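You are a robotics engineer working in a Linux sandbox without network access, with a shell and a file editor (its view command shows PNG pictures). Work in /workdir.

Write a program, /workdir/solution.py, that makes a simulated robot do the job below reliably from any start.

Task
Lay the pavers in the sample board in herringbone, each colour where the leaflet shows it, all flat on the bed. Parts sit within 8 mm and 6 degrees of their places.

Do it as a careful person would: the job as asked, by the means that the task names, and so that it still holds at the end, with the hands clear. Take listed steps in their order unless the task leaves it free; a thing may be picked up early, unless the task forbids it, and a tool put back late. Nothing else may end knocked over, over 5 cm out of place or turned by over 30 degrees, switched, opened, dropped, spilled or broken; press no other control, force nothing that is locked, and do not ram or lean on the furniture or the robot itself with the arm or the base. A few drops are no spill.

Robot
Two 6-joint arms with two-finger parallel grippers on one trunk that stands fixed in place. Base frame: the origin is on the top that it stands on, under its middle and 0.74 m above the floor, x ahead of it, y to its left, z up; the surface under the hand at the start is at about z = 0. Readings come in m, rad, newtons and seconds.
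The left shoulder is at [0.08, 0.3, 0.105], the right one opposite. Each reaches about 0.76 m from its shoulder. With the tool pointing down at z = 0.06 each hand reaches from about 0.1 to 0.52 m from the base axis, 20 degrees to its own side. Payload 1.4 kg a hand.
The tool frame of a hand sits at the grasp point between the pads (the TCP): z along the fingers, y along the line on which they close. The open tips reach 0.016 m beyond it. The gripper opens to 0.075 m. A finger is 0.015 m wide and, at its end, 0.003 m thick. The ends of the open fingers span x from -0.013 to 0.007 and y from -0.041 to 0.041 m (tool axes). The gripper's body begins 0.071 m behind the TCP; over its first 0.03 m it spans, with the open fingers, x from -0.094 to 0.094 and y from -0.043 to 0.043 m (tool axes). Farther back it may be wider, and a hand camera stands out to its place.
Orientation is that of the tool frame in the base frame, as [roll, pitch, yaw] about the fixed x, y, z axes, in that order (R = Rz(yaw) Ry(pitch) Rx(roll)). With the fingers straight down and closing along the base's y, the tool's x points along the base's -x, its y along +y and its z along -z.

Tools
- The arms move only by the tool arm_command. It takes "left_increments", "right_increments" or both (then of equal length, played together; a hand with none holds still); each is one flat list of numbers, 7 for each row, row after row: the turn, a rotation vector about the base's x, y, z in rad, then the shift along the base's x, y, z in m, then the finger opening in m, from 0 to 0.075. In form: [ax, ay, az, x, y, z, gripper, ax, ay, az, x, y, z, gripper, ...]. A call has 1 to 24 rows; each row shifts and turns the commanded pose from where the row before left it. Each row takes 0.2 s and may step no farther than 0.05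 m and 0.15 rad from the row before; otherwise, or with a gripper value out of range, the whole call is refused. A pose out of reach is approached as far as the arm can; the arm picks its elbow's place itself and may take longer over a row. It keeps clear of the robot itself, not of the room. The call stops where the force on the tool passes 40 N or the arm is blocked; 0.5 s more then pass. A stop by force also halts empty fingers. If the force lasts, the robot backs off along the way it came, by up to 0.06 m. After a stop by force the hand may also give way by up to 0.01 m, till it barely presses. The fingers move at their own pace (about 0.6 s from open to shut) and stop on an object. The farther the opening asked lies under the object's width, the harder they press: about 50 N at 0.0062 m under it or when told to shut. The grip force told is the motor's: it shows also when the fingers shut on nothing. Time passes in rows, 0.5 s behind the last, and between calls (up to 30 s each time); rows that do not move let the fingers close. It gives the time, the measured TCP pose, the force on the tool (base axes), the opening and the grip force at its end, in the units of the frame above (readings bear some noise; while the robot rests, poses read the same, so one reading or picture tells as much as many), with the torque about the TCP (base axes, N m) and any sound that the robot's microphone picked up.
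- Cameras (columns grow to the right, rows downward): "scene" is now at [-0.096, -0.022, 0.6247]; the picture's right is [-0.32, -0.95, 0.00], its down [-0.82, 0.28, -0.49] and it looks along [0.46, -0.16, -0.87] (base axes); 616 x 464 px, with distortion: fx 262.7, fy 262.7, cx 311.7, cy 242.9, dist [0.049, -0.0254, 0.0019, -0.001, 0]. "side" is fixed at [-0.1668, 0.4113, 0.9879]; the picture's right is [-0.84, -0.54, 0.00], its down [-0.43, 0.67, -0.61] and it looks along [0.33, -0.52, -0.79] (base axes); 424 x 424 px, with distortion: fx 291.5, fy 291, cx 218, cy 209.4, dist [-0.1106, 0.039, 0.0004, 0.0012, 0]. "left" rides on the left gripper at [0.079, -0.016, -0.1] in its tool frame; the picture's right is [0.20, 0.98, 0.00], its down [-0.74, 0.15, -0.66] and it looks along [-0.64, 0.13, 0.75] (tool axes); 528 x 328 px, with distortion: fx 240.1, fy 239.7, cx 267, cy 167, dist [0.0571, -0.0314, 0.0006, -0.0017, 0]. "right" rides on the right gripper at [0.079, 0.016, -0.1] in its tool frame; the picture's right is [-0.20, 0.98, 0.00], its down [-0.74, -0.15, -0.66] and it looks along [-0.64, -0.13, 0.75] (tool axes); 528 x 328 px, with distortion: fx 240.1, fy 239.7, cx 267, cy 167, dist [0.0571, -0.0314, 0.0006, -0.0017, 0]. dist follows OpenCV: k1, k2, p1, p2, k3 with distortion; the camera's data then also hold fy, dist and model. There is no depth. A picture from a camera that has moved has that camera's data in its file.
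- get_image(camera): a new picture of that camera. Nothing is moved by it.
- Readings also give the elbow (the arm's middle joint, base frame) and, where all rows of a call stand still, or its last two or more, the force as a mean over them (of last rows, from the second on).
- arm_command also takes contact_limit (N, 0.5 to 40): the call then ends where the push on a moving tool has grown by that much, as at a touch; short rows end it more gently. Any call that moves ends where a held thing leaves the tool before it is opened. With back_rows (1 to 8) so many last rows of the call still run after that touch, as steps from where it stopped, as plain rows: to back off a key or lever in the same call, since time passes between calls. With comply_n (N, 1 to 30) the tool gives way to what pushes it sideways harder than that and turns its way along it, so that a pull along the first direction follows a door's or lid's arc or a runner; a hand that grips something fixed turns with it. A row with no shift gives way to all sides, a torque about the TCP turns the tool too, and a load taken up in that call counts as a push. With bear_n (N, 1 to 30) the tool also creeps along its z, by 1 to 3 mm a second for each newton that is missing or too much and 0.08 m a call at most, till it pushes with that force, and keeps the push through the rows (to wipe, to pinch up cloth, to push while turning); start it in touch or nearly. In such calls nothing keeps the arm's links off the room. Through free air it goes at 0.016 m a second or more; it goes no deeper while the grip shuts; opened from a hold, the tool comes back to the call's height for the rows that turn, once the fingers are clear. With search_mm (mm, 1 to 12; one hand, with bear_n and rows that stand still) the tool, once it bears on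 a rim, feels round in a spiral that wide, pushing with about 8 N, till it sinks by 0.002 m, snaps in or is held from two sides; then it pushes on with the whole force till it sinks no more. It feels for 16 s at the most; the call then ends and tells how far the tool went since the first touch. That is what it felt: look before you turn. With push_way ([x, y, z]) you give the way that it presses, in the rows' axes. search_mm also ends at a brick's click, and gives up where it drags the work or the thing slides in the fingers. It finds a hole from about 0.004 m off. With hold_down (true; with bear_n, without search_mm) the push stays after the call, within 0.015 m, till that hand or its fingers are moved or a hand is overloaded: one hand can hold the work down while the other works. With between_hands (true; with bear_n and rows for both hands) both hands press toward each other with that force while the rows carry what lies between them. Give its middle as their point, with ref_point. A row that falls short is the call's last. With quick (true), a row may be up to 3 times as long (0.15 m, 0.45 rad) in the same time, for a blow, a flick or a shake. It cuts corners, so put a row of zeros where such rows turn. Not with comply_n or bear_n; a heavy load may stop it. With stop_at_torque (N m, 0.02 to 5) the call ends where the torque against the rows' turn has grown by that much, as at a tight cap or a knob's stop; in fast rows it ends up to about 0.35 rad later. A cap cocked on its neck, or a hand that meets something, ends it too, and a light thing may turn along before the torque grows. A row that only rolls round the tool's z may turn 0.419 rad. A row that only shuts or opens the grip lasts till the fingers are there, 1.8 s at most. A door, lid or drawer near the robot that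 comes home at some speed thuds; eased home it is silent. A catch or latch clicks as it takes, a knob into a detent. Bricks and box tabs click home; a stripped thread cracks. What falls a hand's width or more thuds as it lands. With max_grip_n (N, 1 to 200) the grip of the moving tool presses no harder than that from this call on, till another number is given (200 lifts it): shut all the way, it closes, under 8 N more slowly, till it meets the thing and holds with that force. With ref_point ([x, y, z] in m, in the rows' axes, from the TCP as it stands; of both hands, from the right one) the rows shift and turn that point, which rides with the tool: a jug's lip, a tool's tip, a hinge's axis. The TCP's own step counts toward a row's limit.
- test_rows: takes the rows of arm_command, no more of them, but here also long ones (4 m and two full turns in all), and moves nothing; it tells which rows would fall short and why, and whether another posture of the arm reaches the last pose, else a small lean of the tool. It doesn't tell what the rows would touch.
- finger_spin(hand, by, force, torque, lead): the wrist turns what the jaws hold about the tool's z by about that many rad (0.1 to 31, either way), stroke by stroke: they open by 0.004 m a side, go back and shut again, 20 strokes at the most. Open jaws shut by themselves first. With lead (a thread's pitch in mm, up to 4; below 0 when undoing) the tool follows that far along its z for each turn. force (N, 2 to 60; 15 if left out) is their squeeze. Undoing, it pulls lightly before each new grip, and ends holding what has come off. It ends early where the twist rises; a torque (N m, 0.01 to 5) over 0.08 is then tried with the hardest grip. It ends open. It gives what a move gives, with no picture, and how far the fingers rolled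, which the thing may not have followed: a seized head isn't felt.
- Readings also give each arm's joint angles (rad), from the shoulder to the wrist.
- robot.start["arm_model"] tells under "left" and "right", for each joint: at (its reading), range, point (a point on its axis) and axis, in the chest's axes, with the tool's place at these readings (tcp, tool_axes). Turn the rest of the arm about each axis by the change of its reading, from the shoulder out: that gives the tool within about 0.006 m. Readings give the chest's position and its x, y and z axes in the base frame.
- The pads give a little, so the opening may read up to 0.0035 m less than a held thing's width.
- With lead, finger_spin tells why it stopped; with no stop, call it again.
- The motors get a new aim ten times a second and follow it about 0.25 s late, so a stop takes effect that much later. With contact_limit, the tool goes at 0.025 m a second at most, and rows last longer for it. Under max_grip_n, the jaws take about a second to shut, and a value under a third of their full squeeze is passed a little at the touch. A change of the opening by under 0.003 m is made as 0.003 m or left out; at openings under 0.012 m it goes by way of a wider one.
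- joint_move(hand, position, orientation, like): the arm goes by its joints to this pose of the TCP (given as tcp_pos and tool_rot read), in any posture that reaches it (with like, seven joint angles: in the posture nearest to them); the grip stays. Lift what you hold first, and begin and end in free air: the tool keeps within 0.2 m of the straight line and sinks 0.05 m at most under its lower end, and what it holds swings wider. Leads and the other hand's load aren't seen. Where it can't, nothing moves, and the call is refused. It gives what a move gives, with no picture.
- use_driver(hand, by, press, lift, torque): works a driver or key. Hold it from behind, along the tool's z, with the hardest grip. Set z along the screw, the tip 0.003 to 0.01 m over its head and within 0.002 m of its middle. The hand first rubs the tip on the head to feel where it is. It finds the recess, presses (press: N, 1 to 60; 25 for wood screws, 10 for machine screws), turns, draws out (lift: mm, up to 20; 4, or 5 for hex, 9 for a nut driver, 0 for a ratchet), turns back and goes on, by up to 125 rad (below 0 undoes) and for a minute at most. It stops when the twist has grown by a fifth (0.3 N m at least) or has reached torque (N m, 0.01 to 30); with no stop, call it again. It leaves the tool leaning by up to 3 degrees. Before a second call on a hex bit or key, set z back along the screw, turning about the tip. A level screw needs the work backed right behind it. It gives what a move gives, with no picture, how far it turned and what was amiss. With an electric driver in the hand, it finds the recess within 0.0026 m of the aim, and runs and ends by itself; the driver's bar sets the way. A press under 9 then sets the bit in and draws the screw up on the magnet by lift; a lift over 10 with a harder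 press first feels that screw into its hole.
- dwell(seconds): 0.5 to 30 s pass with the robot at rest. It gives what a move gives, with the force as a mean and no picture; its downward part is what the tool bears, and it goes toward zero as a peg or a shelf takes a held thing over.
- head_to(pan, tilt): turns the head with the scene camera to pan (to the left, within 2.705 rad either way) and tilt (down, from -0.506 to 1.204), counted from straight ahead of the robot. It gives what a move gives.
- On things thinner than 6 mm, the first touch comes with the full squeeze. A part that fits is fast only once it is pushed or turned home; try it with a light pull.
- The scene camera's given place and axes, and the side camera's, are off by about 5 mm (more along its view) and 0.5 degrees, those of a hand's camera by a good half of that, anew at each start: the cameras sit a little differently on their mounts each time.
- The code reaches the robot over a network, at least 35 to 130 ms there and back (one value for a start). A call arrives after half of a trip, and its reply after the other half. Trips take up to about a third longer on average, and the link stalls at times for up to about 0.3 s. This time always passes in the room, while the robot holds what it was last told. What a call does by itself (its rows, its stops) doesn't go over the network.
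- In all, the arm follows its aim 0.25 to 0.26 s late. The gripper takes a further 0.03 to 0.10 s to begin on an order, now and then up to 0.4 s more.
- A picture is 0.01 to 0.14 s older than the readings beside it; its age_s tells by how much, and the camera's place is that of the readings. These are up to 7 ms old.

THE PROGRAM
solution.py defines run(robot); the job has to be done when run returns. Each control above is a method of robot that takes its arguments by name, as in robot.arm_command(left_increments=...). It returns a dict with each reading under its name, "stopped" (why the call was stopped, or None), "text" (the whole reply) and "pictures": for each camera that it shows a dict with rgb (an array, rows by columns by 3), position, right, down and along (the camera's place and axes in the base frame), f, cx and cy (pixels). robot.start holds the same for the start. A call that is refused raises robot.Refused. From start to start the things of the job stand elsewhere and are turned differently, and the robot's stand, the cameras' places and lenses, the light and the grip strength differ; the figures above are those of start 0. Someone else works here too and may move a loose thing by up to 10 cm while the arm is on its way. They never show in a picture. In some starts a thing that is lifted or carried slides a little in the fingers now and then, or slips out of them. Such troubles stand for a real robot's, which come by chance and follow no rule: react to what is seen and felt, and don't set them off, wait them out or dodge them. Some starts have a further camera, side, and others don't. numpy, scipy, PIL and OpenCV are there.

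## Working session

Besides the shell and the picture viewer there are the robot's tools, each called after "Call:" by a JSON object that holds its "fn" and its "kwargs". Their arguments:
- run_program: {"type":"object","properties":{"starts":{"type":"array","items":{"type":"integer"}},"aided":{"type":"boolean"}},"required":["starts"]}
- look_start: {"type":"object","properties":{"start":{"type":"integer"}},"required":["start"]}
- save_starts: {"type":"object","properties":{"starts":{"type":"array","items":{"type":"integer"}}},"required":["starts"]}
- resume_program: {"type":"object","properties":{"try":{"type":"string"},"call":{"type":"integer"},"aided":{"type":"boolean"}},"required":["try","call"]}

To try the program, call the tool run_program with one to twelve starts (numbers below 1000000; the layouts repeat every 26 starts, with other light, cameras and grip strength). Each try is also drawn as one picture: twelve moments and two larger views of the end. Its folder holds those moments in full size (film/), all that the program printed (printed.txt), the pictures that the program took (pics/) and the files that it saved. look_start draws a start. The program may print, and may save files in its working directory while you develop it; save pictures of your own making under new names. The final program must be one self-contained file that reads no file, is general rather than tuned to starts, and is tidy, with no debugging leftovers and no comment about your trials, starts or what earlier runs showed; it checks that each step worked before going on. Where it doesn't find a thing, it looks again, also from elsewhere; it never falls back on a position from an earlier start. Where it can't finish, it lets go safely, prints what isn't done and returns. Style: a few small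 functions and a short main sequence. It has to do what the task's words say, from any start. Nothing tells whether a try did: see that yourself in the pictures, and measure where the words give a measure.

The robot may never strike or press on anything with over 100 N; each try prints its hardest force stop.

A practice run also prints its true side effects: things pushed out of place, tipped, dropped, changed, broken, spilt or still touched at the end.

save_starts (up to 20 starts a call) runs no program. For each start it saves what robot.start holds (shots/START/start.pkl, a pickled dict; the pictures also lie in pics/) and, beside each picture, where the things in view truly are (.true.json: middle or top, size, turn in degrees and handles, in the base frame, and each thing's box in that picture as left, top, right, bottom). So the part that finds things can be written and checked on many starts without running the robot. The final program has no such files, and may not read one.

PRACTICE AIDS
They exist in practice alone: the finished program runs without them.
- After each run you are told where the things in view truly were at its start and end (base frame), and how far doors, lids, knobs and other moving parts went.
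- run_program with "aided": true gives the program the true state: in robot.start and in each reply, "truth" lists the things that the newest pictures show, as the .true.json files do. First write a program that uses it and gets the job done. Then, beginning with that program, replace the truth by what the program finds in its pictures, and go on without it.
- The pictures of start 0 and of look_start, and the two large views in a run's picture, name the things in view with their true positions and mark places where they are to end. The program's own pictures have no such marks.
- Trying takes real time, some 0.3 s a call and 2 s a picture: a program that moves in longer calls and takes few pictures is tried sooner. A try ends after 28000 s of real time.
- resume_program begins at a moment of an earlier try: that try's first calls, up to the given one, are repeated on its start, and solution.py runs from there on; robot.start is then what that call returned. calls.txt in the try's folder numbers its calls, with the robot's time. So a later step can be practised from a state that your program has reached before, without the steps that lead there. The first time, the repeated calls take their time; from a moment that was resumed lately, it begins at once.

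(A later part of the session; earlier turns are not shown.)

```bash
cd /workdir && cat src/f_steps.py src/z_debug.py
```

```text
# ---------------------------------------------------------------- picking and laying

GOOD_FIT = 0.55
HOLD_DOUBT = np.diag([0.003, 0.0003, 0.003, 0.005, 0.05, 0.003])  # it can only slide along the pads


def find_hold(world, arm, view):
    """The held paver stays where it was in the hand unless the picture clearly shows that it slid."""
    paver, scene = arm.held, world.scene() + [arm.held]
    paver.place = view.place @ arm.hold
    still = align(view, scene, {paver: planar(0, 0)}, (4,))[paver]
    if align(view, scene, {paver: HOLD_DOUBT}, (20, 4, 4))[paver] > still + 0.15:
        arm.hold = inv(view.place) @ paver.place
    view.paint(view.usable, apply(view.place @ arm.hold, CORNERS * paver.half), 0)


def look(world, arm, doubt):
    """Steer by a picture: find the held paver in the hand, and the hand among the things in doubt."""
    view, before = arm.picture(), {thing: thing.place for thing in doubt}
    if arm.held:
        find_hold(world, arm, view)
    doubt = {view: arm.doubt()[0], **doubt}
    fits = align(view, world.scene(), doubt, (48, 12, 4, 4) if abs(doubt[view]).max() > 0.01 else (12, 4, 4))
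    found = max(fits.values()) > GOOD_FIT
    if found:
        arm.learn(view.place, doubt[view])
    for thing, place in before.items():
        thing.place, thing.doubt = (thing.place, doubt[thing]) if found else (place, thing.doubt)
    if arm.held:
        arm.held.place = arm.place() @ arm.hold
    return fits if found else None


def look_at_board(world, arm):
    """Steer by the board and the laid pavers; those near the fingers may have been nudged."""
    doubt = {world.board: planar(0, 0)}
    for paver in world.laid:
        nudge = 0.0006 if gap([paver], arm.place()[:3, 3]) < 0.065 else 0.0002
        doubt[paver] = np.linalg.qr(np.hstack([paver.doubt, planar(nudge, 10 * nudge)]).T, mode="r").T
    return look(world, arm, doubt)


def look_for(world, arm, paver, lowest=0):
    """Search for a paver near where it was, from above and then from farther back. False if it is not seen.
    It may lie on a loose paver, or have pushed that one away."""
    arm.lift()
    arm.set_grip(OPEN)
    for least in (lowest, lowest, 0):
        look_at_board(world, arm)
        view = arm.picture()
        fit, place = max((find_fallen(world, view, paver, supports, least) for supports in
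                          ([world.board, *world.laid], world.scene())), key=lambda pair: pair[0])
        if fit > GOOD_FIT:
            paver.place = place
            return True
        arm.go(pose(*0.035 * arm.place()[:2, 0], 0.01) @ arm.place())
    return False


def clear_way(world, arm, tools):
    """Move the other arm aside, and check that this one can take these poses."""
    arm.partner.park(PARKED)
    refused = [tool for tool in tools if not arm.can_reach(tool)]
    world.setbacks += refused
    return not refused


def reach_down(world, arm, paver, grasp, stages):
    """Bring the tool to a pose in the paver's frame, steering by the paver. False if that fails."""
    going = arm.travel(paver.place @ grasp) and look(world, arm, {paver: planar(0.01, 0.06)})
    for rise, near in stages:
        for _ in range(4):
            going = (going and arm.go(pose(z=rise) @ paver.place @ grasp, 0.008)
                     and look(world, arm, {paver: planar(0.001, 0.02)}))
            error = untwist(inv(paver.place) @ pose(z=-rise) @ arm.place() @ pose(*TIP) @ inv(grasp @ pose(*TIP)))
            off = (abs(error) / [0.003, 0.004, near, 0.04, 0.04, 0.06]).max()
            if off < 1:
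                break
        going = going and off < 2.5
    if not going:
        world.setbacks.append(paver.place @ grasp)
    return bool(going)


def push(world, arm, paver, hook, stroke, opening):
    """Set the fingertips down behind the paver and slide it along the table."""
    arm.picture()
    arm.grip = opening
    if reach_down(world, arm, paver, hook, [(0.025, 0.004)]):
        first = paver.place
        for share in [0, *np.linspace(0, 1, int(norm(stroke) / 0.025) + 2)]:
            if not arm.go(first @ pose(*share * stroke) @ hook, 0.007):
                break
            paver.place = first @ pose(*stroke * max(share - HOOK_GAP / norm(stroke), 0))
        world.setbacks.append(first @ hook)


def pick(world, arm, paver, grasp):
    """Grip the paver by its top edge and lift it. False if it is not there."""
    arm.grip = OPEN
    if not reach_down(world, arm, paver, grasp, [(0.02, 0.005), (0, 0.0015)]):
        return False
    arm.set_grip(0)
    if not arm.holding():
        world.setbacks.append(paver.place @ grasp)
        arm.set_grip(OPEN)
        return False
    along, _, depth, _, pitch, _ = untwist(inv(grasp) @ inv(paver.place) @ arm.place())
    arm.held, arm.hold = paver, inv(grasp @ pose(along, 0, depth, pitch=pitch))
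    world.loose.remove(paver)
    arm.lift()
    view = arm.picture()
    paver.place = view.place @ arm.hold
    align(view, world.scene() + [paver], {paver: HOLD_DOUBT + spatial(0.001, 0.01)}, (20, 4, 4))
    arm.hold = inv(view.place) @ paver.place
    return True


def release(arm):
    """Let go of the paver and lift the hand clear."""
    arm.held = None
    arm.set_grip(WIDTH + 0.007)
    arm.lift()
    arm.set_grip(OPEN)


def set_down(world, arm, spot):
    """Put the held paver on the table. False if it is not seen to lie there."""
    paver, tool = arm.held, spot @ inv(arm.hold)
    arm.travel(tool)
    find_hold(world, arm, arm.picture())
    for rise in (0.02, 0.005):
        arm.go(pose(z=rise) @ spot @ inv(arm.hold), 0.006)
    paver.place = flat(arm.place() @ arm.hold, 0)
    world.loose.append(paver)
    release(arm)
    return bool(look(world, arm, {paver: planar(0.003, 0.04)}))


def put_aside(world, arm):
    """Put the held paver on the free spot that is easiest to reach."""
    arm.lift()
    spots = free_spots(world, arm.held, world.scene())
    spots = np.vstack([spots, spots @ pose(yaw=np.pi)])
    return set_down(world, arm, spots[strain(world, arm, spots @ inv(arm.hold)).argmin()])


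def bottom(paver):
    return paver.corners()[:, 2].min()


def miss(paver, goal):
    """How far the paver's lower corners are from those of the goal, seen from above."""
    corners = CORNERS[::2] * paver.half
    return min(abs(apply(paver.place, corners) - apply(turn, corners))[:, :2].max()
               for turn in turns(paver.kind, goal))


def lower_to(world, arm, aim, height):
    """Move the held paver over the aim, with its bottom at this height, and look where it got to."""
    return arm.go(flat(aim, height) @ inv(arm.hold), 0.002) and look_at_board(world, arm)


def insert(world, arm, slot):
    """One try at lowering the held paver into its slot. True once it is in.
    It is steered to its aim just above the laid pavers, above the rim, and as deep as the fingers allow."""
    paver = arm.held
    for stage, (gate, patience) in enumerate(((LAID_TOP + 0.004, 4), (RIM_TOP + 0.003, 3), (BED + 0.002, 2))):
        while patience:
            tips = apply(inv(arm.hold), both_fingers(TIP_CORNERS, WIDTH))[..., 2].min() + THICK / 2
            aim, was = way_in(world, paver, slot)[stage], bottom(paver)
            floor = max(gate, LAID_TOP - tips) if stage else gate
            if was < floor + 0.002 and miss(paver, aim) < 0.0012:
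                break
            height = max(floor, was - 0.006) if stage else max(floor, (was + floor) / 2 - 0.003)
            if not lower_to(world, arm, aim, min(height, was + 0.003 * (stage == 0))):
                return False
            patience -= bottom(paver) > was - 0.001
        if bottom(paver) > floor + 0.003:
            return False
    return True


def lay(world, arm, slot):
    """Lower the held paver into the slot, given in the board's frame, and let go. False if it is still held."""
    tool = world.board.place @ slot @ inv(arm.hold)
    if arm.travel(tool):
        for _ in range(3):
            if look_at_board(world, arm) and insert(world, arm, slot):
                release(arm)
                return True
            arm.lift()
    world.setbacks.append(tool)
    return False


def feel_to(world, arm, point):
    """Shift the fingertips to a point over the board, and look where they got to."""
    arm.go(pose(*point - arm.tip()) @ arm.place(), 0.004)
    look_at_board(world, arm)


def tamp(world, arm, paver):
    """Press on the paver's top. True if the fingertips get as low as on a paver that lies on the bed."""
    arm.set_grip(0.03)
    feel_to(world, arm, [*paver.place[:2, 3], LAID_TOP - 0.004])
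    felt = arm.tip()[2]
    arm.lift()
    return felt < LAID_TOP + 0.0045


def seated(world, arm, paver, slot):
    """Look at the paver and press on it; if it lies in the slot and on the bed, it counts as laid."""
    paver.place, paver.doubt = flat(paver.place, BED), planar(0.0015, 0.02)
    world.laid.append(paver)
    fits = look_at_board(world, arm)
    if fits and fits[paver] > 0.4 and miss(paver, world.board.place @ slot) < 0.007 and tamp(world, arm, paver):
        return True
    world.laid.remove(paver)
    return False


def nudge(world, arm, paver, goal):
    """With the fingers shut, push the paver toward the goal at the side that stands out or up the most."""
    corners, sides = paver.corners()[::2], []
    for axis, sign in product((0, 1), (-1, 1)):
        way = sign * goal[:3, axis]
        out = (corners - goal[:3, 3]) @ way - paver.half[axis]
        ends = np.argsort(out)[2:]
        sides.append((out.max() + corners[ends, 2].mean(), way, corners[ends], out[ends]))
    _, way, edge, out = max(sides, key=lambda side: side[0])
    share = min(0.5 + (out[1] - out[0]) / 0.016, 0.85)
    reach = -(np.vstack(both_fingers(TIP_OUTLINE[1:4], 0)) - TIP) @ arm.place()[:3, :3].T @ way
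    first = np.average(edge, 0, [1 - share, share]) + way * (reach.max() + 0.006)
    last = first - way * (0.006 + np.average(out, 0, [1 - share, share]) + 0.007 * (edge[:, 2].mean() > BED + 0.004))
    trail = np.linspace(first, last, 4)[:, None] + 0.008 * CORNERS[::2]
    first[2] = last[2] = max(ground(world.scene(), trail.reshape(-1, 3)).max(), RIM_TOP) + 0.004
    arm.set_grip(0)
    for point in ([*first[:2], max(paver.corners()[:, 2]) + 0.008], first, first, last, last):
        feel_to(world, arm, point)
    paver.place = pose(*-way * max(out.mean(), 0)) @ paver.place


def recover(world, arm, paver, slot):
    """Find a paver that was pushed, fell or did not sink in. Near its slot it is worked in,
    elsewhere it is left to be picked. False if it is not seen."""
    goal, lowest = world.board.place @ slot, 0
    world.loose = [other for other in world.loose if other is not paver]
    for _ in range(10):
        if not look_for(world, arm, paver, lowest):
            return False
        if not lowest and miss(paver, goal) < 0.012:
            if seated(world, arm, paver, slot):
                return True
            lowest = BED + THICK / 2 + 0.003
        elif miss(paver, goal) > 0.04 or grasp_costs(world, paver.kind, paver.place, world.scene()).min() < 1:
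            world.loose.append(paver)
            return True
        else:
            nudge(world, arm, paver, goal)
            lowest = 0
    raise GiveUp(f"a {paver.kind} paver does not sink into its place")


def carry(world, arm, paver, grasp, goal, slot):
    """Bring the paver to the goal, which is the slot or on the table. False if it has to be looked for."""
    try:
        if not pick(world, arm, paver, grasp):
            return False
        if goal[2, 3] < BED + THICK / 4:
            return set_down(world, arm, goal)
        if lay(world, arm, inv(world.board.place) @ goal):
            return seated(world, arm, paver, slot)
        put_aside(world, arm)
        survey(world)
        return True
    except Slipped:
        arm.held, paver.place = None, arm.place() @ arm.hold
        return False


def advance(world, kind, slot):
    """One action toward filling the slot: a carry, or a push that makes one possible."""
    plan = plan_carry(world, kind, world.board.place @ slot)
    if plan:
        arm, paver, grasp, goal = plan
        if not clear_way(world, arm, [paver.place @ grasp, goal @ grasp]) or carry(world, *plan, slot):
            return
    else:
        arm, paver, hook, stroke, opening = plan_push(world, kind)
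        if not clear_way(world, arm, [paver.place @ hook, paver.place @ pose(*stroke) @ hook]):
            return
        push(world, arm, paver, hook, stroke, opening)
    if not recover(world, arm, paver, slot) or any(
            gap([other], paver.corners()).min() < 0.012 for other in world.loose if other is not paver):
        survey(world)


def find(world, kind):
    """If no loose paver of this kind is known, look again: from the head, then from the hands."""
    for _ in range(2):
        if not world.of_kind(kind):
            survey(world)
        if not world.of_kind(kind):
            search(world, kind)
    if not world.of_kind(kind):
        raise GiveUp(f"no {kind} paver is to be seen")


def fill(world, step):
    """Bring a paver of the step's colour into the step's slot."""
    kind, count = step[0], len(world.laid)
    for _ in range(25):
        find(world, kind)
        advance(world, kind, slot_of(step))
        if len(world.laid) > count:
            return
    raise GiveUp(f"no {kind} paver could be brought to its place")


def run(robot):
    world = World(robot)
    try:
        survey(world)
        for step in PATTERN:
            fill(world, step)
    except (GiveUp, robot.Refused) as reason:
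        print(f"Not done: {reason}; {len(world.laid)} of {len(PATTERN)} pavers are laid.")
    for arm in world.arms:
        with suppress(Slipped):
            if arm.held:
                put_aside(world, arm)
        arm.held = None
        arm.park(PARKED)


# ================= development harness (not part of the final program)
import pickle,time,os,sys,traceback
np.set_printoptions(precision=1,suppress=True,linewidth=200,formatter={'float':lambda v:'%5.1f'%v})
_L=[];_O=[];_S={'n':0,'clock':0,'truth':[],'pic':0};_ev=[]
def _log(*a):
    _O.append('%4d %6.1f '%(_S['n'],_S['clock'])+' '.join(str(x) for x in a))
def _say(*a): _log('!!',*a);_ev.append('%d:'%_S['n']+' '.join(str(x) for x in a))
class _R:
    def __init__(s,r): s.r=r;s.start=r.start;s.Refused=r.Refused;_L.append(('start',{},r.start))
    def __getattr__(s,n):
        def f(**k):
            o=getattr(s.r,n)(**k);_S['n']+=1;_S['clock']=o.get('clock',_S['clock'])
            if o.get('truth'): _S['truth']=o['truth']
            if n=='test_rows': _log('  test',[str(v)[:100] for a,v in o.items() if 'short' in a])
            _L.append((n,k,{a:b for a,b in o.items() if a!='text'}))
            if o.get('stopped'): _say('STOP',o['stopped'].split(':',1)[-1][:60])
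            for a in o:
                if n!='test_rows' and ('reach' in a or 'short' in a) or 'sound' in a or 'heard' in a: _say(a[:10],str(o[a])[:120])
            return o
        return f
def _ov(view,scene,things):
    im=view.rgb.astype(np.uint8)[...,::-1].copy();im[view.usable==0]=im[view.usable==0]//4*3+np.uint8([30,0,0])
    im=cv2.resize(im,None,fx=2,fy=2,interpolation=cv2.INTER_CUBIC)
    try:
        for p in visible_edges(view,scene,things)[2]: cv2.circle(im,tuple(np.round(((p+.5)*2-.5)*4).astype(int)),4,(0,255,0),-1,cv2.LINE_AA,2)
    except Exception: pass
    return im
def _u(T): e=untwist(T);return np.r_[e[:3]*1e3,np.degrees(e[3:])]
_align=align
def align(view,scene,doubt,*a,**k):
    import copy
    p0={m:m.place for m in doubt};d0=dict(doubt);idx={id(t):i for i,t in enumerate(scene)}
    r=_align(view,scene,doubt,*a,**k)
    if not np.allclose(view.mount,np.eye(4)):
        th=list(r);_log('  align','cam' if view in doubt else 'held',_u(inv(p0[view if view in doubt else th[0]])@(view if view in doubt else th[0]).place),' '.join('%.2f'%x for x in r.values()),'sd',norm(doubt[view if view in doubt else th[0]],axis=1)*[1e3,1e3,1e3,57,57,57])
        if a!=((4,),): cv2.imwrite('ov%04d%s.jpg'%(_S['n'],'c' if view in doubt else 'h'),_ov(view,scene,th),[1,80])
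        _A.append(dict(n=_S['n'],mount=view.mount,place=p0.get(view,view.place),after=view.place,usable=np.packbits(view.usable),scene=[(t.kind,p0.get(t,t.place),d0.get(t),t.place) for t in scene],cam=d0.get(view),args=a))
    return r
_A=[]
def _wrap(name,pre=None,post=None,owner=None):
    g=globals();f=getattr(owner,name,None) if owner else g.get(name)
    if f is None: return
    def w(*a,**k):
        if pre: pre(*a,**k)
        r=f(*a,**k)
        if post: post(r,*a,**k)
        return r
    setattr(owner,name,w) if owner else g.__setitem__(name,w)
def _desc(t): return '%s(%.3f,%.3f,%.3f,%.0f)'%(t.kind,*t.place[:3,3],np.degrees(np.arctan2(t.place[1,0],t.place[0,0])))
def _post_survey(r,w,*a,**k):
    _say('survey',len(w.loose),'+',len(w.laid));_log(*[_desc(t) for t in w.scene() if t not in w.laid]);cv2.imwrite('clear%04d.png'%_S['n'],np.uint8(w.clear*255)[::-1,::-1])
_wrap('survey',post=_post_survey)
_wrap('fill',pre=lambda w,s:_log('==== FILL',len(w.laid)+1,s))
def _pre_pick(w,arm,p,g,*a): _log('pick',arm.side,_desc(p),'lean %.2f'%np.arcsin(g[0,2]*-1),'q',np.degrees(arm.joints_for(p.place@g)))
_wrap('pick',pre=_pre_pick,post=lambda r,w,arm,*a:_log('picked hold',_u(inv(arm.hold)@pose(*TIP)@inv(DOWN)),'tips',np.median(arm.tip_shifts,0)*1e3 if arm.tip_shifts else None,'bias',np.degrees(arm.bias[:6]),arm.bias[6:9]*1e3) if r else _say('pick failed'))
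_wrap('set_down',post=lambda r,*a:_log('relay') if r else _say('relay',r))
_wrap('push',pre=lambda w,arm,p,h,st,op:(_say('push'),_log('push',arm.side,_desc(p),'to',(p.place@pose(*st))[:2,3]*1e3,'tilt %.0f'%np.degrees(np.arccos(-h[2,2])),op,'q',np.degrees(arm.joints_for(p.place@h)))))
_wrap('clear_way',post=lambda r,*a:None if r else _log('refused'))
def _true(p):
    try:
        T=_S['truth'];t=min([t for t in T if 'paver' in t['name']],key=lambda t:norm(np.subtract(t['centre'],p.place[:3,3])));return 'true(%.3f,%.3f,%.3f,%.0f,tilt %d)'%(*t['centre'],t['yaw'],t['tilt'])
    except Exception: return ''
_wrap('feel_to',post=lambda r,w,arm,pt:(_h.update(felt=arm.tip()[2],F=_L[-2][2].get(arm.side+'_contact_force')),_log('  feel',np.array(pt)*1e3,'at',arm.tip()*1e3,_h['F'])))
_wrap('tamp',post=lambda r,w,arm,p:(_log('tamp',r,'%.1f'%((_h['felt']-LAID_TOP)*1e3),_h['F'],_true(p)),None if r else _say('HIGH %.1f'%((_h['felt']-LAID_TOP)*1e3))))
_wrap('seated',post=lambda r,w,arm,p,s:(_log('laid',r,_laid(w),'miss %.1f'%(miss(p,w.board.place@s)*1e3)),None if r else _say('not seated')))
def _post_fallen(r,w,v,p,su,lo):
    p=new_paver(p.kind,r[1]);_log('fallen %.2f'%r[0],_desc(p),'tilt %.0f'%np.degrees(np.arccos(min(p.place[2,2],1))),_true(p),lo)
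_wrap('find_fallen',post=_post_fallen)
_wrap('recover',post=lambda r,*a:_say('recover',r))
_wrap('nudge',pre=lambda *a:_say('nudge'))
_wrap('search',post=lambda r,w,k:_say('search',len(w.loose)))
_wrap('go',owner=Arm,post=lambda r,arm,pl,*a:_log('  go',r,'tip',apply(arm.place(),TIP)*1e3,'err',(apply(arm.place(),TIP)-apply(pl,TIP))*1e3,'F',_L[-1][2].get(arm.side+'_contact_force')))
def _post_lower(r,w,arm,aim,bottom,*a,**k):
    if not r: return _say('lower: lost',arm.opening)
    B=w.board.place;M=inv(B)@arm.held.place;A=inv(B)@aim;e=_u(M@inv(A));e[:2]=(M-A)[:2,3]*1e3;e[2]=(M[2,3]-THICK/2)*1e3
    _log('lower %.0f'%(bottom*1e3),'err',e,'miss %.1f'%(miss(arm.held,aim)*1e3),'aim',A[:2,3]*1e3,'lag',np.round((arm.command-arm.joints)*1e3).astype(int).tolist())
_h={}
_wrap('find_hold',pre=lambda w,arm,v:_h.update(h=arm.hold),post=lambda r,w,arm,v:None if arm.hold is _h['h'] else (_say if norm((inv(_h['h'])@arm.hold)[2,3])>.003 else _log)('slid',_u(inv(_h['h'])@arm.hold)[[2,4]]))
_wrap('lower_to',post=_post_lower)
_wrap('insert',post=lambda r,*a:None if r else _say('insert',r))
def _nom(i): k,c,r=PATTERN[i][:3];return slot_of((k,c,r,0,0))
def _laid(w):
    out=[]
    for i,p in enumerate(w.laid):
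        M=inv(w.board.place)@p.place;d=(M[:2,3]-_nom(i)[:2,3])*1e3;y=(np.degrees(np.arctan2(M[1,0],M[0,0]))+45)%90-45;out.append('%.1f,%.1f,%.1f'%(*d,y))
    return ' | '.join(out)
_wrap('lay',post=lambda r,w,*a:None if r else _say('lay failed'))
_run=run
def run(robot):
    t0=time.process_time()
    try: _run(_R(robot))
    except Exception: _say('CRASH',traceback.format_exc()[-900:])
    finally:
        open('trace.txt','w').write('\n'.join(_O)+'\n')
        for n,k,o in _L[1:]:
            if 'pictures' in o: o['pictures']={c:dict(p) for c,p in o['pictures'].items()}
        pickle.dump(_L,open('log.pkl','wb'));pickle.dump(_A,open('align.pkl','wb'))
        print('cpu %.0f;'%(time.process_time()-t0),'; '.join(e[:70] for e in _ev)[:900])
```

```bash
cd /workdir && cat src/b_vision.py; ls dev runs
```

```text
# ---------------------------------------------------------------- things and pictures

# Lightness and two hues (see tones), each less that of the table.
TONES = {"table": (0, 0, 0), "sand": (0.02, 0.41, 0.79), "wood": (-0.04, 0.66, 1.27),
         "green": (-0.2, -0.49, 0.45), "red": (-0.13, 1.19, 1.12), "dark": (-0.13, 0.24, 0.31),
         "buff": (0.06, 0.51, 1.09), "white": (0.28, 0.24, 0.35)}
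CORNERS = np.array([[x, y, z] for x in (-1, 1) for y in (-1, 1) for z in (-1, 1)], float)
EDGES = [(i, j) for i in range(8) for j in range(i) if i ^ j in (1, 2, 4)]
SIDE_SHADE, JOINT_SHADE = 0.16, np.array([-0.24, 0.07, 0.09])


def tones(rgb):
    """Colours as lightness and two hues; light and colour cast only add a constant to them."""
    return np.log(rgb + 8) @ np.float32([[0.133, 1.5, 0.75], [0.133, -1.5, 0.75], [0.133, 0, -1.5]])


def sample(image, pixels):
    flat = pixels.reshape(-1, pixels.shape[-2], 2).astype(np.float32)
    found = cv2.remap(image, flat, None, cv2.INTER_LINEAR)
    return found.reshape(pixels.shape[:-1] + image.shape[2:])


class Thing:
    """A rigid thing made of boxes, each with its middle, half size, colour and side shade."""

    def __init__(self, kind, place, half, boxes):
        self.kind, self.place, self.half, self.boxes = kind, place, np.array(half), boxes
        points, ways = [], []
        for middle, size, _, _ in boxes:
            for a, b in (middle + CORNERS * size)[EDGES,]:
                count = max(int(norm(b - a) / 0.003), 1)
                points += list(a + np.outer(np.arange(count) + 0.5, b - a) / count)
                ways += [(b - a) / count] * count
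        self.points, self.ways = np.array(points), np.array(ways)
        self.doubt = planar(0, 0)

    def corners(self):
        return apply(self.place, CORNERS * self.half)


def new_paver(kind, place):
    half = np.array([LENGTH[kind], WIDTH, THICK]) / 2
    body = ([0, 0, -CHAMFER / 2], half - [0, 0, CHAMFER / 2], kind, SIDE_SHADE)
    crown = ([0, 0, half[2] - CHAMFER / 2], [*half[:2] - CHAMFER, CHAMFER / 2], kind, 0)
    return Thing(kind, place, half, [body, crown])


def new_board(place):
    """The board, with its origin on the table under its middle and y toward its label."""
    (a, b), z = INNER, RIM_TOP / 2
    boxes = [([0, s * (b + RIM / 2), z], [a + RIM, RIM / 2, z], "wood", SIDE_SHADE) for s in (1, -1)]
    boxes += [([s * (a + RIM / 2), 0, z], [RIM / 2, b, z], "wood", SIDE_SHADE) for s in (1, -1)]
    boxes += [([0, 0, BED / 2], [a, b, BED / 2], "sand", 0),
              ([0, b + RIM + 0.0163, 0.0113], [0.11, 0.0163, 0.0113], "green", 0)]
    return Thing("board", place, [a + RIM, b + RIM, RIM_TOP], boxes)


def gap(things, points, axes=2):
    """The least distance from each point to the things, from above or in space; below 0 inside one."""
    return np.min([(abs(apply(inv(thing.place), points) - middle) - size)[..., :axes].max(-1)
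                   for thing in things for middle, size, _, _ in thing.boxes], 0)


def ground(things, points):
    """The height of what lies under each point."""
    return np.max([(thing.place[2, 3] + middle[2] + size[2])
                   * (abs(apply(inv(thing.place), points) - middle) < size)[:, :2].all(1)
                   for thing in things for middle, size, _, _ in thing.boxes], 0)


class View:
    """A picture freed of distortion. Its camera sits at mount on a holder that is at place."""

    def __init__(self, picture):
        self.focal = np.array([picture["f"], picture.get("fy", picture["f"])])
        self.centre = np.array([picture["cx"], picture["cy"]])
        lens = np.vstack([np.c_[np.diag(self.focal), self.centre], [0, 0, 1]])
        size = picture["rgb"].shape[1::-1]
        dist = np.array(picture.get("dist", np.zeros(5)), float)
        source, _ = cv2.initUndistortRectifyMap(lens, dist, None, lens, size, cv2.CV_32FC2)
        self.rgb = cv2.remap(np.float32(picture["rgb"]), source, None, cv2.INTER_CUBIC).clip(0, 255)
        self.usable = np.uint8(((source > 1) & (source < np.subtract(size, 2))).all(2))
        axes = Rotation.from_matrix(np.c_[picture["right"], picture["down"], picture["along"]])
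        self.place, self.mount = twist([*picture["position"], *axes.as_rotvec()]), np.eye(4)

    def camera(self):
        return self.place @ self.mount

    def project(self, points):
        local = apply(inv(self.camera()), points)
        return local[..., :2] / np.maximum(local[..., 2:], 0.003) * self.focal + self.centre

    def paint(self, image, points, value):
        """Fill the outline of a convex body in an image of this view's size."""
        cv2.fillConvexPoly(image, cv2.convexHull(np.int32(self.project(points).round())), value)

    def render(self, scene, pixels):
        """The depth and the tones that the scene would show at these pixels."""
        camera = self.camera()
        rays = np.c_[(pixels - self.centre) / self.focal, np.ones(len(pixels))] @ camera[:3, :3].T
        depth = camera[2, 3] / np.maximum(-rays[:, 2], 1e-3)
        tone, faces = np.zeros_like(rays), np.zeros_like(rays)
        for thing in scene:
            slow, eye = 1 / (rays @ thing.place[:3, :3] + 1e-12), apply(inv(thing.place), camera[:3, 3])
            for middle, size, colour, shade in thing.boxes:
                mid, span = (middle - eye) * slow, size * abs(slow)
                enter = (mid - span).max(1)
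                hit = (enter > 0) & (enter < depth) & (enter < (mid + span).min(1))
                face = (np.eye(3)[(mid - span)[hit].argmax(1)] * -np.sign(slow[hit])) @ thing.place[:3, :3].T
                depth[hit], faces[hit] = enter[hit], face * (shade > 0)
                tone[hit] = TONES[colour] - np.outer(1 - abs(face[:, 2]), [shade, 0, 0])
        in_joint = faces.any(1) & (gap(scene, camera[:3, 3] + rays * depth[:, None] + 0.007 * faces, 3) < 0)
        tone[in_joint] = 0.7 * tone[in_joint] + JOINT_SHADE
        return depth, tone


# ---------------------------------------------------------------- fitting models to edges

def visible_edges(view, scene, things):
    """Points on the things' visible edges: place, owner, pixel, normal, step in tone and trust.
    Shadows shift creases, so these are trusted less than outlines."""
    points = np.vstack([apply(t.place, t.points) for t in things])
    ways = np.vstack([t.ways @ t.place[:3, :3].T for t in things])
    owner = np.repeat(range(len(things)), [len(t.points) for t in things])
    pixels, depth = view.project(points), apply(inv(view.camera()), points)[:, 2]
    along = view.project(points + ways) - pixels
    length = norm(along, axis=1) + 1e-9
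    inside = sample(cv2.erode(view.usable, np.ones((7, 7)), borderValue=0), pixels) > 0
    keep = inside & (depth > 0.03) & (np.diff(np.cumsum(length) // 5, prepend=0) > 0)
    normals = along[:, ::-1] * [1, -1] / length[:, None]
    points, owner, pixels, depth, normals = (a[keep] for a in (points, owner, pixels, depth, normals))
    seen, tone = view.render(scene, np.vstack([pixels, pixels + normals, pixels - normals]))
    beyond, steps = seen.reshape(3, -1) - depth, np.subtract(*np.split(tone, 3)[1:])
    sharp = np.array([t.kind != "board" for t in things])[owner]  # the rim's shading is too soft
    keep = (beyond[0] > -0.0007) & (norm(steps[:, 1:], axis=1) + sharp * abs(steps[:, 0]) > 0.06)
    trust = np.where(beyond.max(0) > 0.025 * depth, 1, 0.3)
    return [a[keep] for a in (points, owner, pixels, normals, steps, trust)]


def edge_scores(view, pixels, normals, steps, reach):
    """Along each normal: how like the expected step the picture is, and where its edges peak."""
    offsets = np.arange(-reach - 2, reach + 2.1, 0.5)
    lines = pixels[:, None] + offsets[:, None] * normals[:, None]
    along = normals[:, None, ::-1] * [-1, 1]
    rgb = np.mean([sample(view.rgb, lines + k * along) for k in (-2, -1, 0, 1, 2)], 0)
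    usable, tone = sample(view.usable, lines), tones(rgb)
    found, size = tone[:, 8:] - tone[:, :-8], norm(steps, axis=1)[:, None]
    agree = np.maximum(np.einsum("ntc,nc->nt", found, steps) / size, 0)
    score = np.minimum(agree / (0.6 * size), 1) * (agree / (norm(found, axis=2) + 1e-6)) ** 2
    slope = norm(rgb[:, 5:-1] - rgb[:, 1:-5], axis=2)
    a, b, c = slope[:, :-2], slope[:, 1:-1], slope[:, 2:]
    peak = (b >= a) & (b > c)
    where = offsets[4:-4] + 0.25 * peak * (a - c) / np.minimum(a - 2 * b + c, -1e-6)
    return score * usable[:, 8:] * usable[:, :-8] * peak, where


def coarse_step(effect, score, reach):
    """Search at random for the step, in units of the doubt, that brings most points onto edges."""
    basis, gain, ways = np.linalg.svd(effect, full_matrices=False)
    basis, ways, gain = (basis * gain)[:, :6], ways[:6], gain[:6] / np.sqrt(len(effect)) + 1e-9
    random = np.random.default_rng(0)
    trials = random.normal(size=(4000, 6)) * 1.3
    for blur in np.geomspace(reach / 6, 1, 6):
        spread = ndimage.maximum_filter1d(score, int(4 * blur) | 1, mode="constant")
        spread = np.pad(ndimage.gaussian_filter1d(spread, blur), ((0, 0), (1, 1)))
        index = (2 * (trials @ basis.T + reach) + 1.5).astype(int).clip(0, spread.shape[1] - 1)
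        value = spread[np.arange(len(spread)), index].mean(1) - 0.003 * (trials ** 2).sum(1)
        best = trials[np.argsort(-value)[:60]]
        trials = np.vstack([best, best.repeat(25, 0)
                            + random.normal(size=(1500, 6)) * np.minimum(0.5, 0.5 * blur / gain)])
    return best[0] @ ways


def fine_step(effect, score, where, trust, done):
    """Robust least squares on the edges nearby. Gives the step, its covariance and each point's support."""
    step = np.zeros_like(done)
    for width in np.geomspace(2, 0.7, 6):
        weight = score * np.exp(-0.5 * ((where - (effect @ step)[:, None]) / width) ** 2)
        weight /= weight.sum(1, keepdims=True) + 0.08
        support, scaled = weight.sum(1), effect.T * trust / (1.5 * width) ** 2
        covariance = inv(scaled * support @ effect + np.eye(len(done)))
        step = covariance @ (scaled @ (weight * where).sum(1) - done)
    return step, covariance, support


def align(view, scene, doubt, reaches=(40, 12, 4, 4)):
    """Move the things in doubt, and the view if it is there too, till their edges meet the picture's,
    and narrow their doubts. Gives for each thing the share of its edges that the picture bears out."""
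    things = [mover for mover in doubt if mover is not view]
    first, spread = [mover.place for mover in doubt], block_diag(*doubt.values())
    done = np.zeros(len(spread))
    for reach in reaches:
        points, owner, pixels, normals, steps, trust = visible_edges(view, scene, things)
        if len(points) < 10:
            return dict.fromkeys(things, 0)
        pull = np.stack([((view.project(points + 1e-4 * axis) - pixels) * normals).sum(1) / 1e-4
                         for axis in np.eye(3)], 1)
        effect = []
        for mover in doubt:
            local = pull @ mover.place[:3, :3]
            sign = -1 if mover is view else (owner == things.index(mover))[:, None]
            effect.append(sign * np.c_[local, np.cross(apply(inv(mover.place), points), local)])
        effect = np.hstack(effect) @ spread
        score, where = edge_scores(view, pixels, normals, steps, reach)
        if reach > 5:
            step = coarse_step(effect, score, reach)
        else:
            step, covariance, support = fine_step(effect, score, where, trust, done)
        done += step
        for mover, place, change in zip(doubt, first, (spread @ done).reshape(-1, 6)):
            mover.place = place @ twist(change)
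    for k, mover in enumerate(doubt):
        doubt[mover] = doubt[mover] @ np.linalg.cholesky(covariance[6 * k:6 * k + 6, 6 * k:6 * k + 6])
    return {t: support[owner == k].sum() / max((owner == k).sum(), 10) for k, t in enumerate(things)}


# ---------------------------------------------------------------- finding things on the table

CELL = 0.004
GRID = np.stack(np.meshgrid(np.arange(-0.2, 0.85, CELL), np.arange(-0.95, 0.95, CELL), [0],
                            indexing="ij"), -1)[:, :, 0]


def colour_masks(view):
    """A mask for each colour, judged against the table, which is the bluest large area."""
    tone = tones(cv2.GaussianBlur(view.rgb, (0, 0), 0.7))
    usable = tone[view.usable > 0]
    table = np.median(usable[usable[:, 2] < np.quantile(usable[:, 2], 0.25)], 0)
    misfit = [norm((tone - table - known) * [0.75, 1, 1], axis=2) for known in TONES.values()]
    nearest = np.argmin(misfit, 0)
    return {name: np.float32(nearest == k) * view.usable for k, name in enumerate(TONES)}


def from_above(view, mask, height):
    return sample(mask, view.project(GRID + [0, 0, height]))


def band(half, yaw, inner, outer):
    """A filter that averages over what lies between two margins around a turned rectangle."""
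    count = int((norm(half[:2]) + 0.03) / CELL)
    grid = np.moveaxis(np.mgrid[-count:count + 1, -count:count + 1], 0, -1) * CELL
    beyond = (abs(grid @ pose(yaw=yaw)[:2, :2]) - half[:2]).max(2)
    inside = np.float32((beyond > inner) & (beyond <= outer))
    return inside / inside.sum()


def matches(half, layers, least):
    """Poses (x, y, yaw) of a rectangle where the weighted bands of the layers sum up best."""
    yaws = np.arange(0, np.pi, np.pi / 24)
    scores = np.array([sum(cv2.filter2D(layer, -1, sum(w * band(half, yaw, a, b) for a, b, w in bands))
                           for layer, bands in layers) for yaw in yaws])
    best, found = scores.max(0), []
    while best.max() > least and len(found) < 8:
        cell = np.unravel_index(best.argmax(), best.shape)
        found.append(pose(*GRID[cell], yaw=yaws[scores[:, cell[0], cell[1]].argmax()]))
        best[norm(GRID - GRID[cell], axis=2) < 1.6 * half[1]] = 0
    return found


def find_board(view, masks):
    """The board in this view, and how well it fits."""
    tan = from_above(view, masks["wood"] + masks["buff"] + masks["sand"], RIM_TOP)
    filled = tan + from_above(view, masks["red"] + masks["dark"], RIM_TOP)
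    layers = [(tan, [(-RIM, 0, 0.7), (0.015, 0.03, -0.7)]), (filled, [(-1, 0, 0.3)])]
    for place in matches(INNER + RIM, layers, 0.55)[:1]:
        label = np.mgrid[-0.11:0.11:0.004, 0.12:0.16:0.004, 0.016:0.017].reshape(3, -1).T
        turns = [place, place @ pose(yaw=np.pi)]
        green = [sample(masks["green"], view.project(apply(turn, label))).mean() for turn in turns]
        board = new_board(turns[np.argmax(green)])
        fit = align(view, [board], {board: planar(0.01, 0.05) + spatial(0.002, 0.005)}, (12, 4, 4))[board]
        if np.ptp(green) > 0.03:
            board.place = pose(*board.place[:2, 3], yaw=yaw_of(board.place))
            return board, fit
    return None, 0


def find_pavers(view, masks, known, doubt):
    """The pavers that lie flat on the table beside the known things, each with how well it fits."""
    table = np.maximum(*(from_above(view, masks["table"], z) for z in (0, THICK)))
    found = []
    for kind in LENGTH:
        mask = masks[kind] + (masks["wood"] + masks["sand"] if kind == "buff" else 0)
        foot = np.minimum(*(from_above(view, mask, z) for z in (0.002, THICK - CHAMFER)))
        layers = [(foot, [(-1, -0.002, 0.8), (0.004, 0.012, -0.6)]), (table, [(0.004, 0.016, 0.2)])]
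        for place in matches(np.array([LENGTH[kind], WIDTH]) / 2, layers, 0.55):
            paver = new_paver(kind, flat(place, 0))
            beside = view.project(apply(paver.place, CORNERS * (paver.half + [-0.02, 0.014, 0])))
            if gap(known, place[:3, 3]) > 0.01 and sample(view.usable, beside).all():
                found.append(paver)
    return {paver: align(view, known + found, {paver: doubt}, (4, 4))[paver] for paver in found}


dev:
ed.py
exp1.py
exp2.py
exp3.py
exp4.py
exp5.py
exp6.py
exp7.py
exp8.py
exp9.py
exp_common.py
kin.py
lib.py
mk.sh
mont.py
mot.py
pics.py
replay.py
replay2.py
score.py
solution_013.py
src_013
src_018
src_021
t1.py
t10.py
t11.py
t12.py
t13.py
t2.py
t3.py
t4.py
t5.py
t6.py
t7.py
t8.py
t9.py
truth.py
u1.py
u2.py
u3.py
v1.py
v10.py
v11.py
v12.py
v13.py
v14.py
v2.py
v3.py
v4.py
v5.py
v6.py
v7.py
v8.py
v9.py
vis.py
w1.py
w2.py
w3.py
w4.py
w5.py
w6.py
w7.py
w8.py
x1.py
x2.py
x3.py
x4.py
x5.py
x6.py
y1.py
y2.py
y3.py
y4.py

runs:
003_start19
004_start19
005_start19
006_start11
006_start23
006_start9
007_start19
008_start19
009_start19
010_start19
011_start19
012_start19
013_start0
013_start13
013_start19
013_start24
013_start5
013_start7
014_start0
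014_start13
014_start5
015_start0
015_start13
015_start19
015_start24
015_start5
015_start7
016_start15
016_start19
016_start3
017_start3
018_start0
018_start10
018_start13
018_start19
018_start23
018_start24
018_start5
018_start7
019_start19
020_start19
021_start0
021_start1
021_start11
021_start12
021_start17
021_start19
021_start2
021_start20
021_start21
021_start25
021_start5
021_start6
```

```bash
cd /workdir && for s in 0 1 2 5 6 11 12 17 19 20 21 25; do echo "== $s: $(cat runs/021_start$s/printed.txt | head -c 700)"; done
```

```text
== 0: cpu 137; 24:survey 14 + 0; 31:pick failed; 36:recover True; 136:STOP  the held thing left the tool; the commanded pose is now the; 141:recover True; 331:slid [ -6.0  -2.0]; 363:pick failed; 368:recover True; 553:push; 574:recover True; 659:push; 688:recover True; 741:push; 765:recover True; 799:slid [  3.1   1.8]; 822:push; 846:recover True
== 1: cpu 122; 24:survey 14 + 0; 456:pick failed; 461:recover True; 547:right hand row 4 (row 4: the arm would meet the robot's body; shor; 547:pick failed; 552:recover True; 637:push; 663:recover True; 733:pick failed; 738:recover True; 820:push; 845:recover True; 868:pick failed; 873:recover True
== 2: cpu 145; 24:survey 14 + 0; 431:push; 453:recover True; 537:push; 558:recover True; 654:push; 674:recover True; 697:survey 4 + 10; 699:push; 721:recover True; 744:survey 4 + 10; 910:slid [  3.3   0.8]; 914:slid [  4.6   0.2]; 916:slid [ -4.4   0.1]
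== 5: cpu 117; 24:survey 14 + 0; 180:right hand row 3 (row 3: the arm would meet the robot's body; shor; 180:pick failed; 185:recover True; 630:push; 653:recover True; 726:push; 754:recover True; 756:push; 782:recover True; 845:push; 869:recover True
== 6: cpu 137; 24:survey 14 + 0; 84:pick failed; 89:recover True; 553:push; 575:recover True; 671:push; 696:recover True; 758:pick failed; 763:recover True; 765:push; 784:recover True; 801:pick failed; 806:recover True; 821:pick failed; 826:recover True; 828:push; 847:recover True
== 11: cpu 88; 24:survey 14 + 0; 127:pick failed; 132:recover True; 549:push; 576:recover True; 754:push; 781:recover True
== 12: cpu 107; 24:survey 14 + 0; 761:HIGH 8.4; 761:not seated; 773:HIGH 7.7; 773:not seated; 778:nudge; 802:recover True; 806:push; 831:recover True; 833:push; 854:recover True
== 17: Not done: no red paver is to be seen; 13 of 14 pavers are laid.
cpu 158; 24:survey 13 + 0; 173:STOP  the held thing left the tool; the commanded pose is now the; 178:recover True; 305:slid [ -7.2  -1.2]; 492:push; 515:recover True; 767:survey 0 + 13; 851:search 0; 874:survey 0 + 13; 958:search 0
== 19: cpu 177; 24:survey 14 + 0; 225:not seated; 231:not seated; 236:recover True; 247:pick failed; 253:not seated; 261:nudge; 282:nudge; 300:not seated; 305:recover True; 315:pick failed; 327:recover True; 567:STOP  the held thing left the tool; the commanded pose is now the; 572:recover True; 666:push; 689:recover True; 768:push; 795:recover True; 888:slid [  4.1   2.7]
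== 20: cpu 124; 24:survey 14 + 0; 126:pick failed; 131:recover True; 367:push; 387:recover True; 404:pick failed; 409:recover True; 456:push; 480:recover True; 797:push; 823:recover True
== 21: cpu 133; 24:survey 14 + 0; 393:STOP  the held thing left the tool; the commanded pose is now the; 398:recover True; 414:STOP  the held thing left the tool; the commanded pose is now the; 419:recover True; 676:insert False; 711:HIGH 5.5; 711:not seated; 723:recover True; 741:STOP  the force on the tool passed its limit at 48 N (the reading; 741:pick failed; 746:recover True; 792:push; 815:recover True; 830:STOP  the held thing left the tool; the commanded pose is now the; 835:recover True; 884:push; 905:recover True
== 25: cpu 130; 24:survey 14 + 0; 409:slid [ -3.3  -1.2]; 574:push; 598:recover True; 600:push; 619:recover True; 682:pick failed; 687:recover True; 689:push; 709:recover True; 792:push; 821:recover True; 834:STOP  the held thing left the tool; the commanded pose is now the; 839:recover True; 951:slid [ -5.3  -2.2]
```

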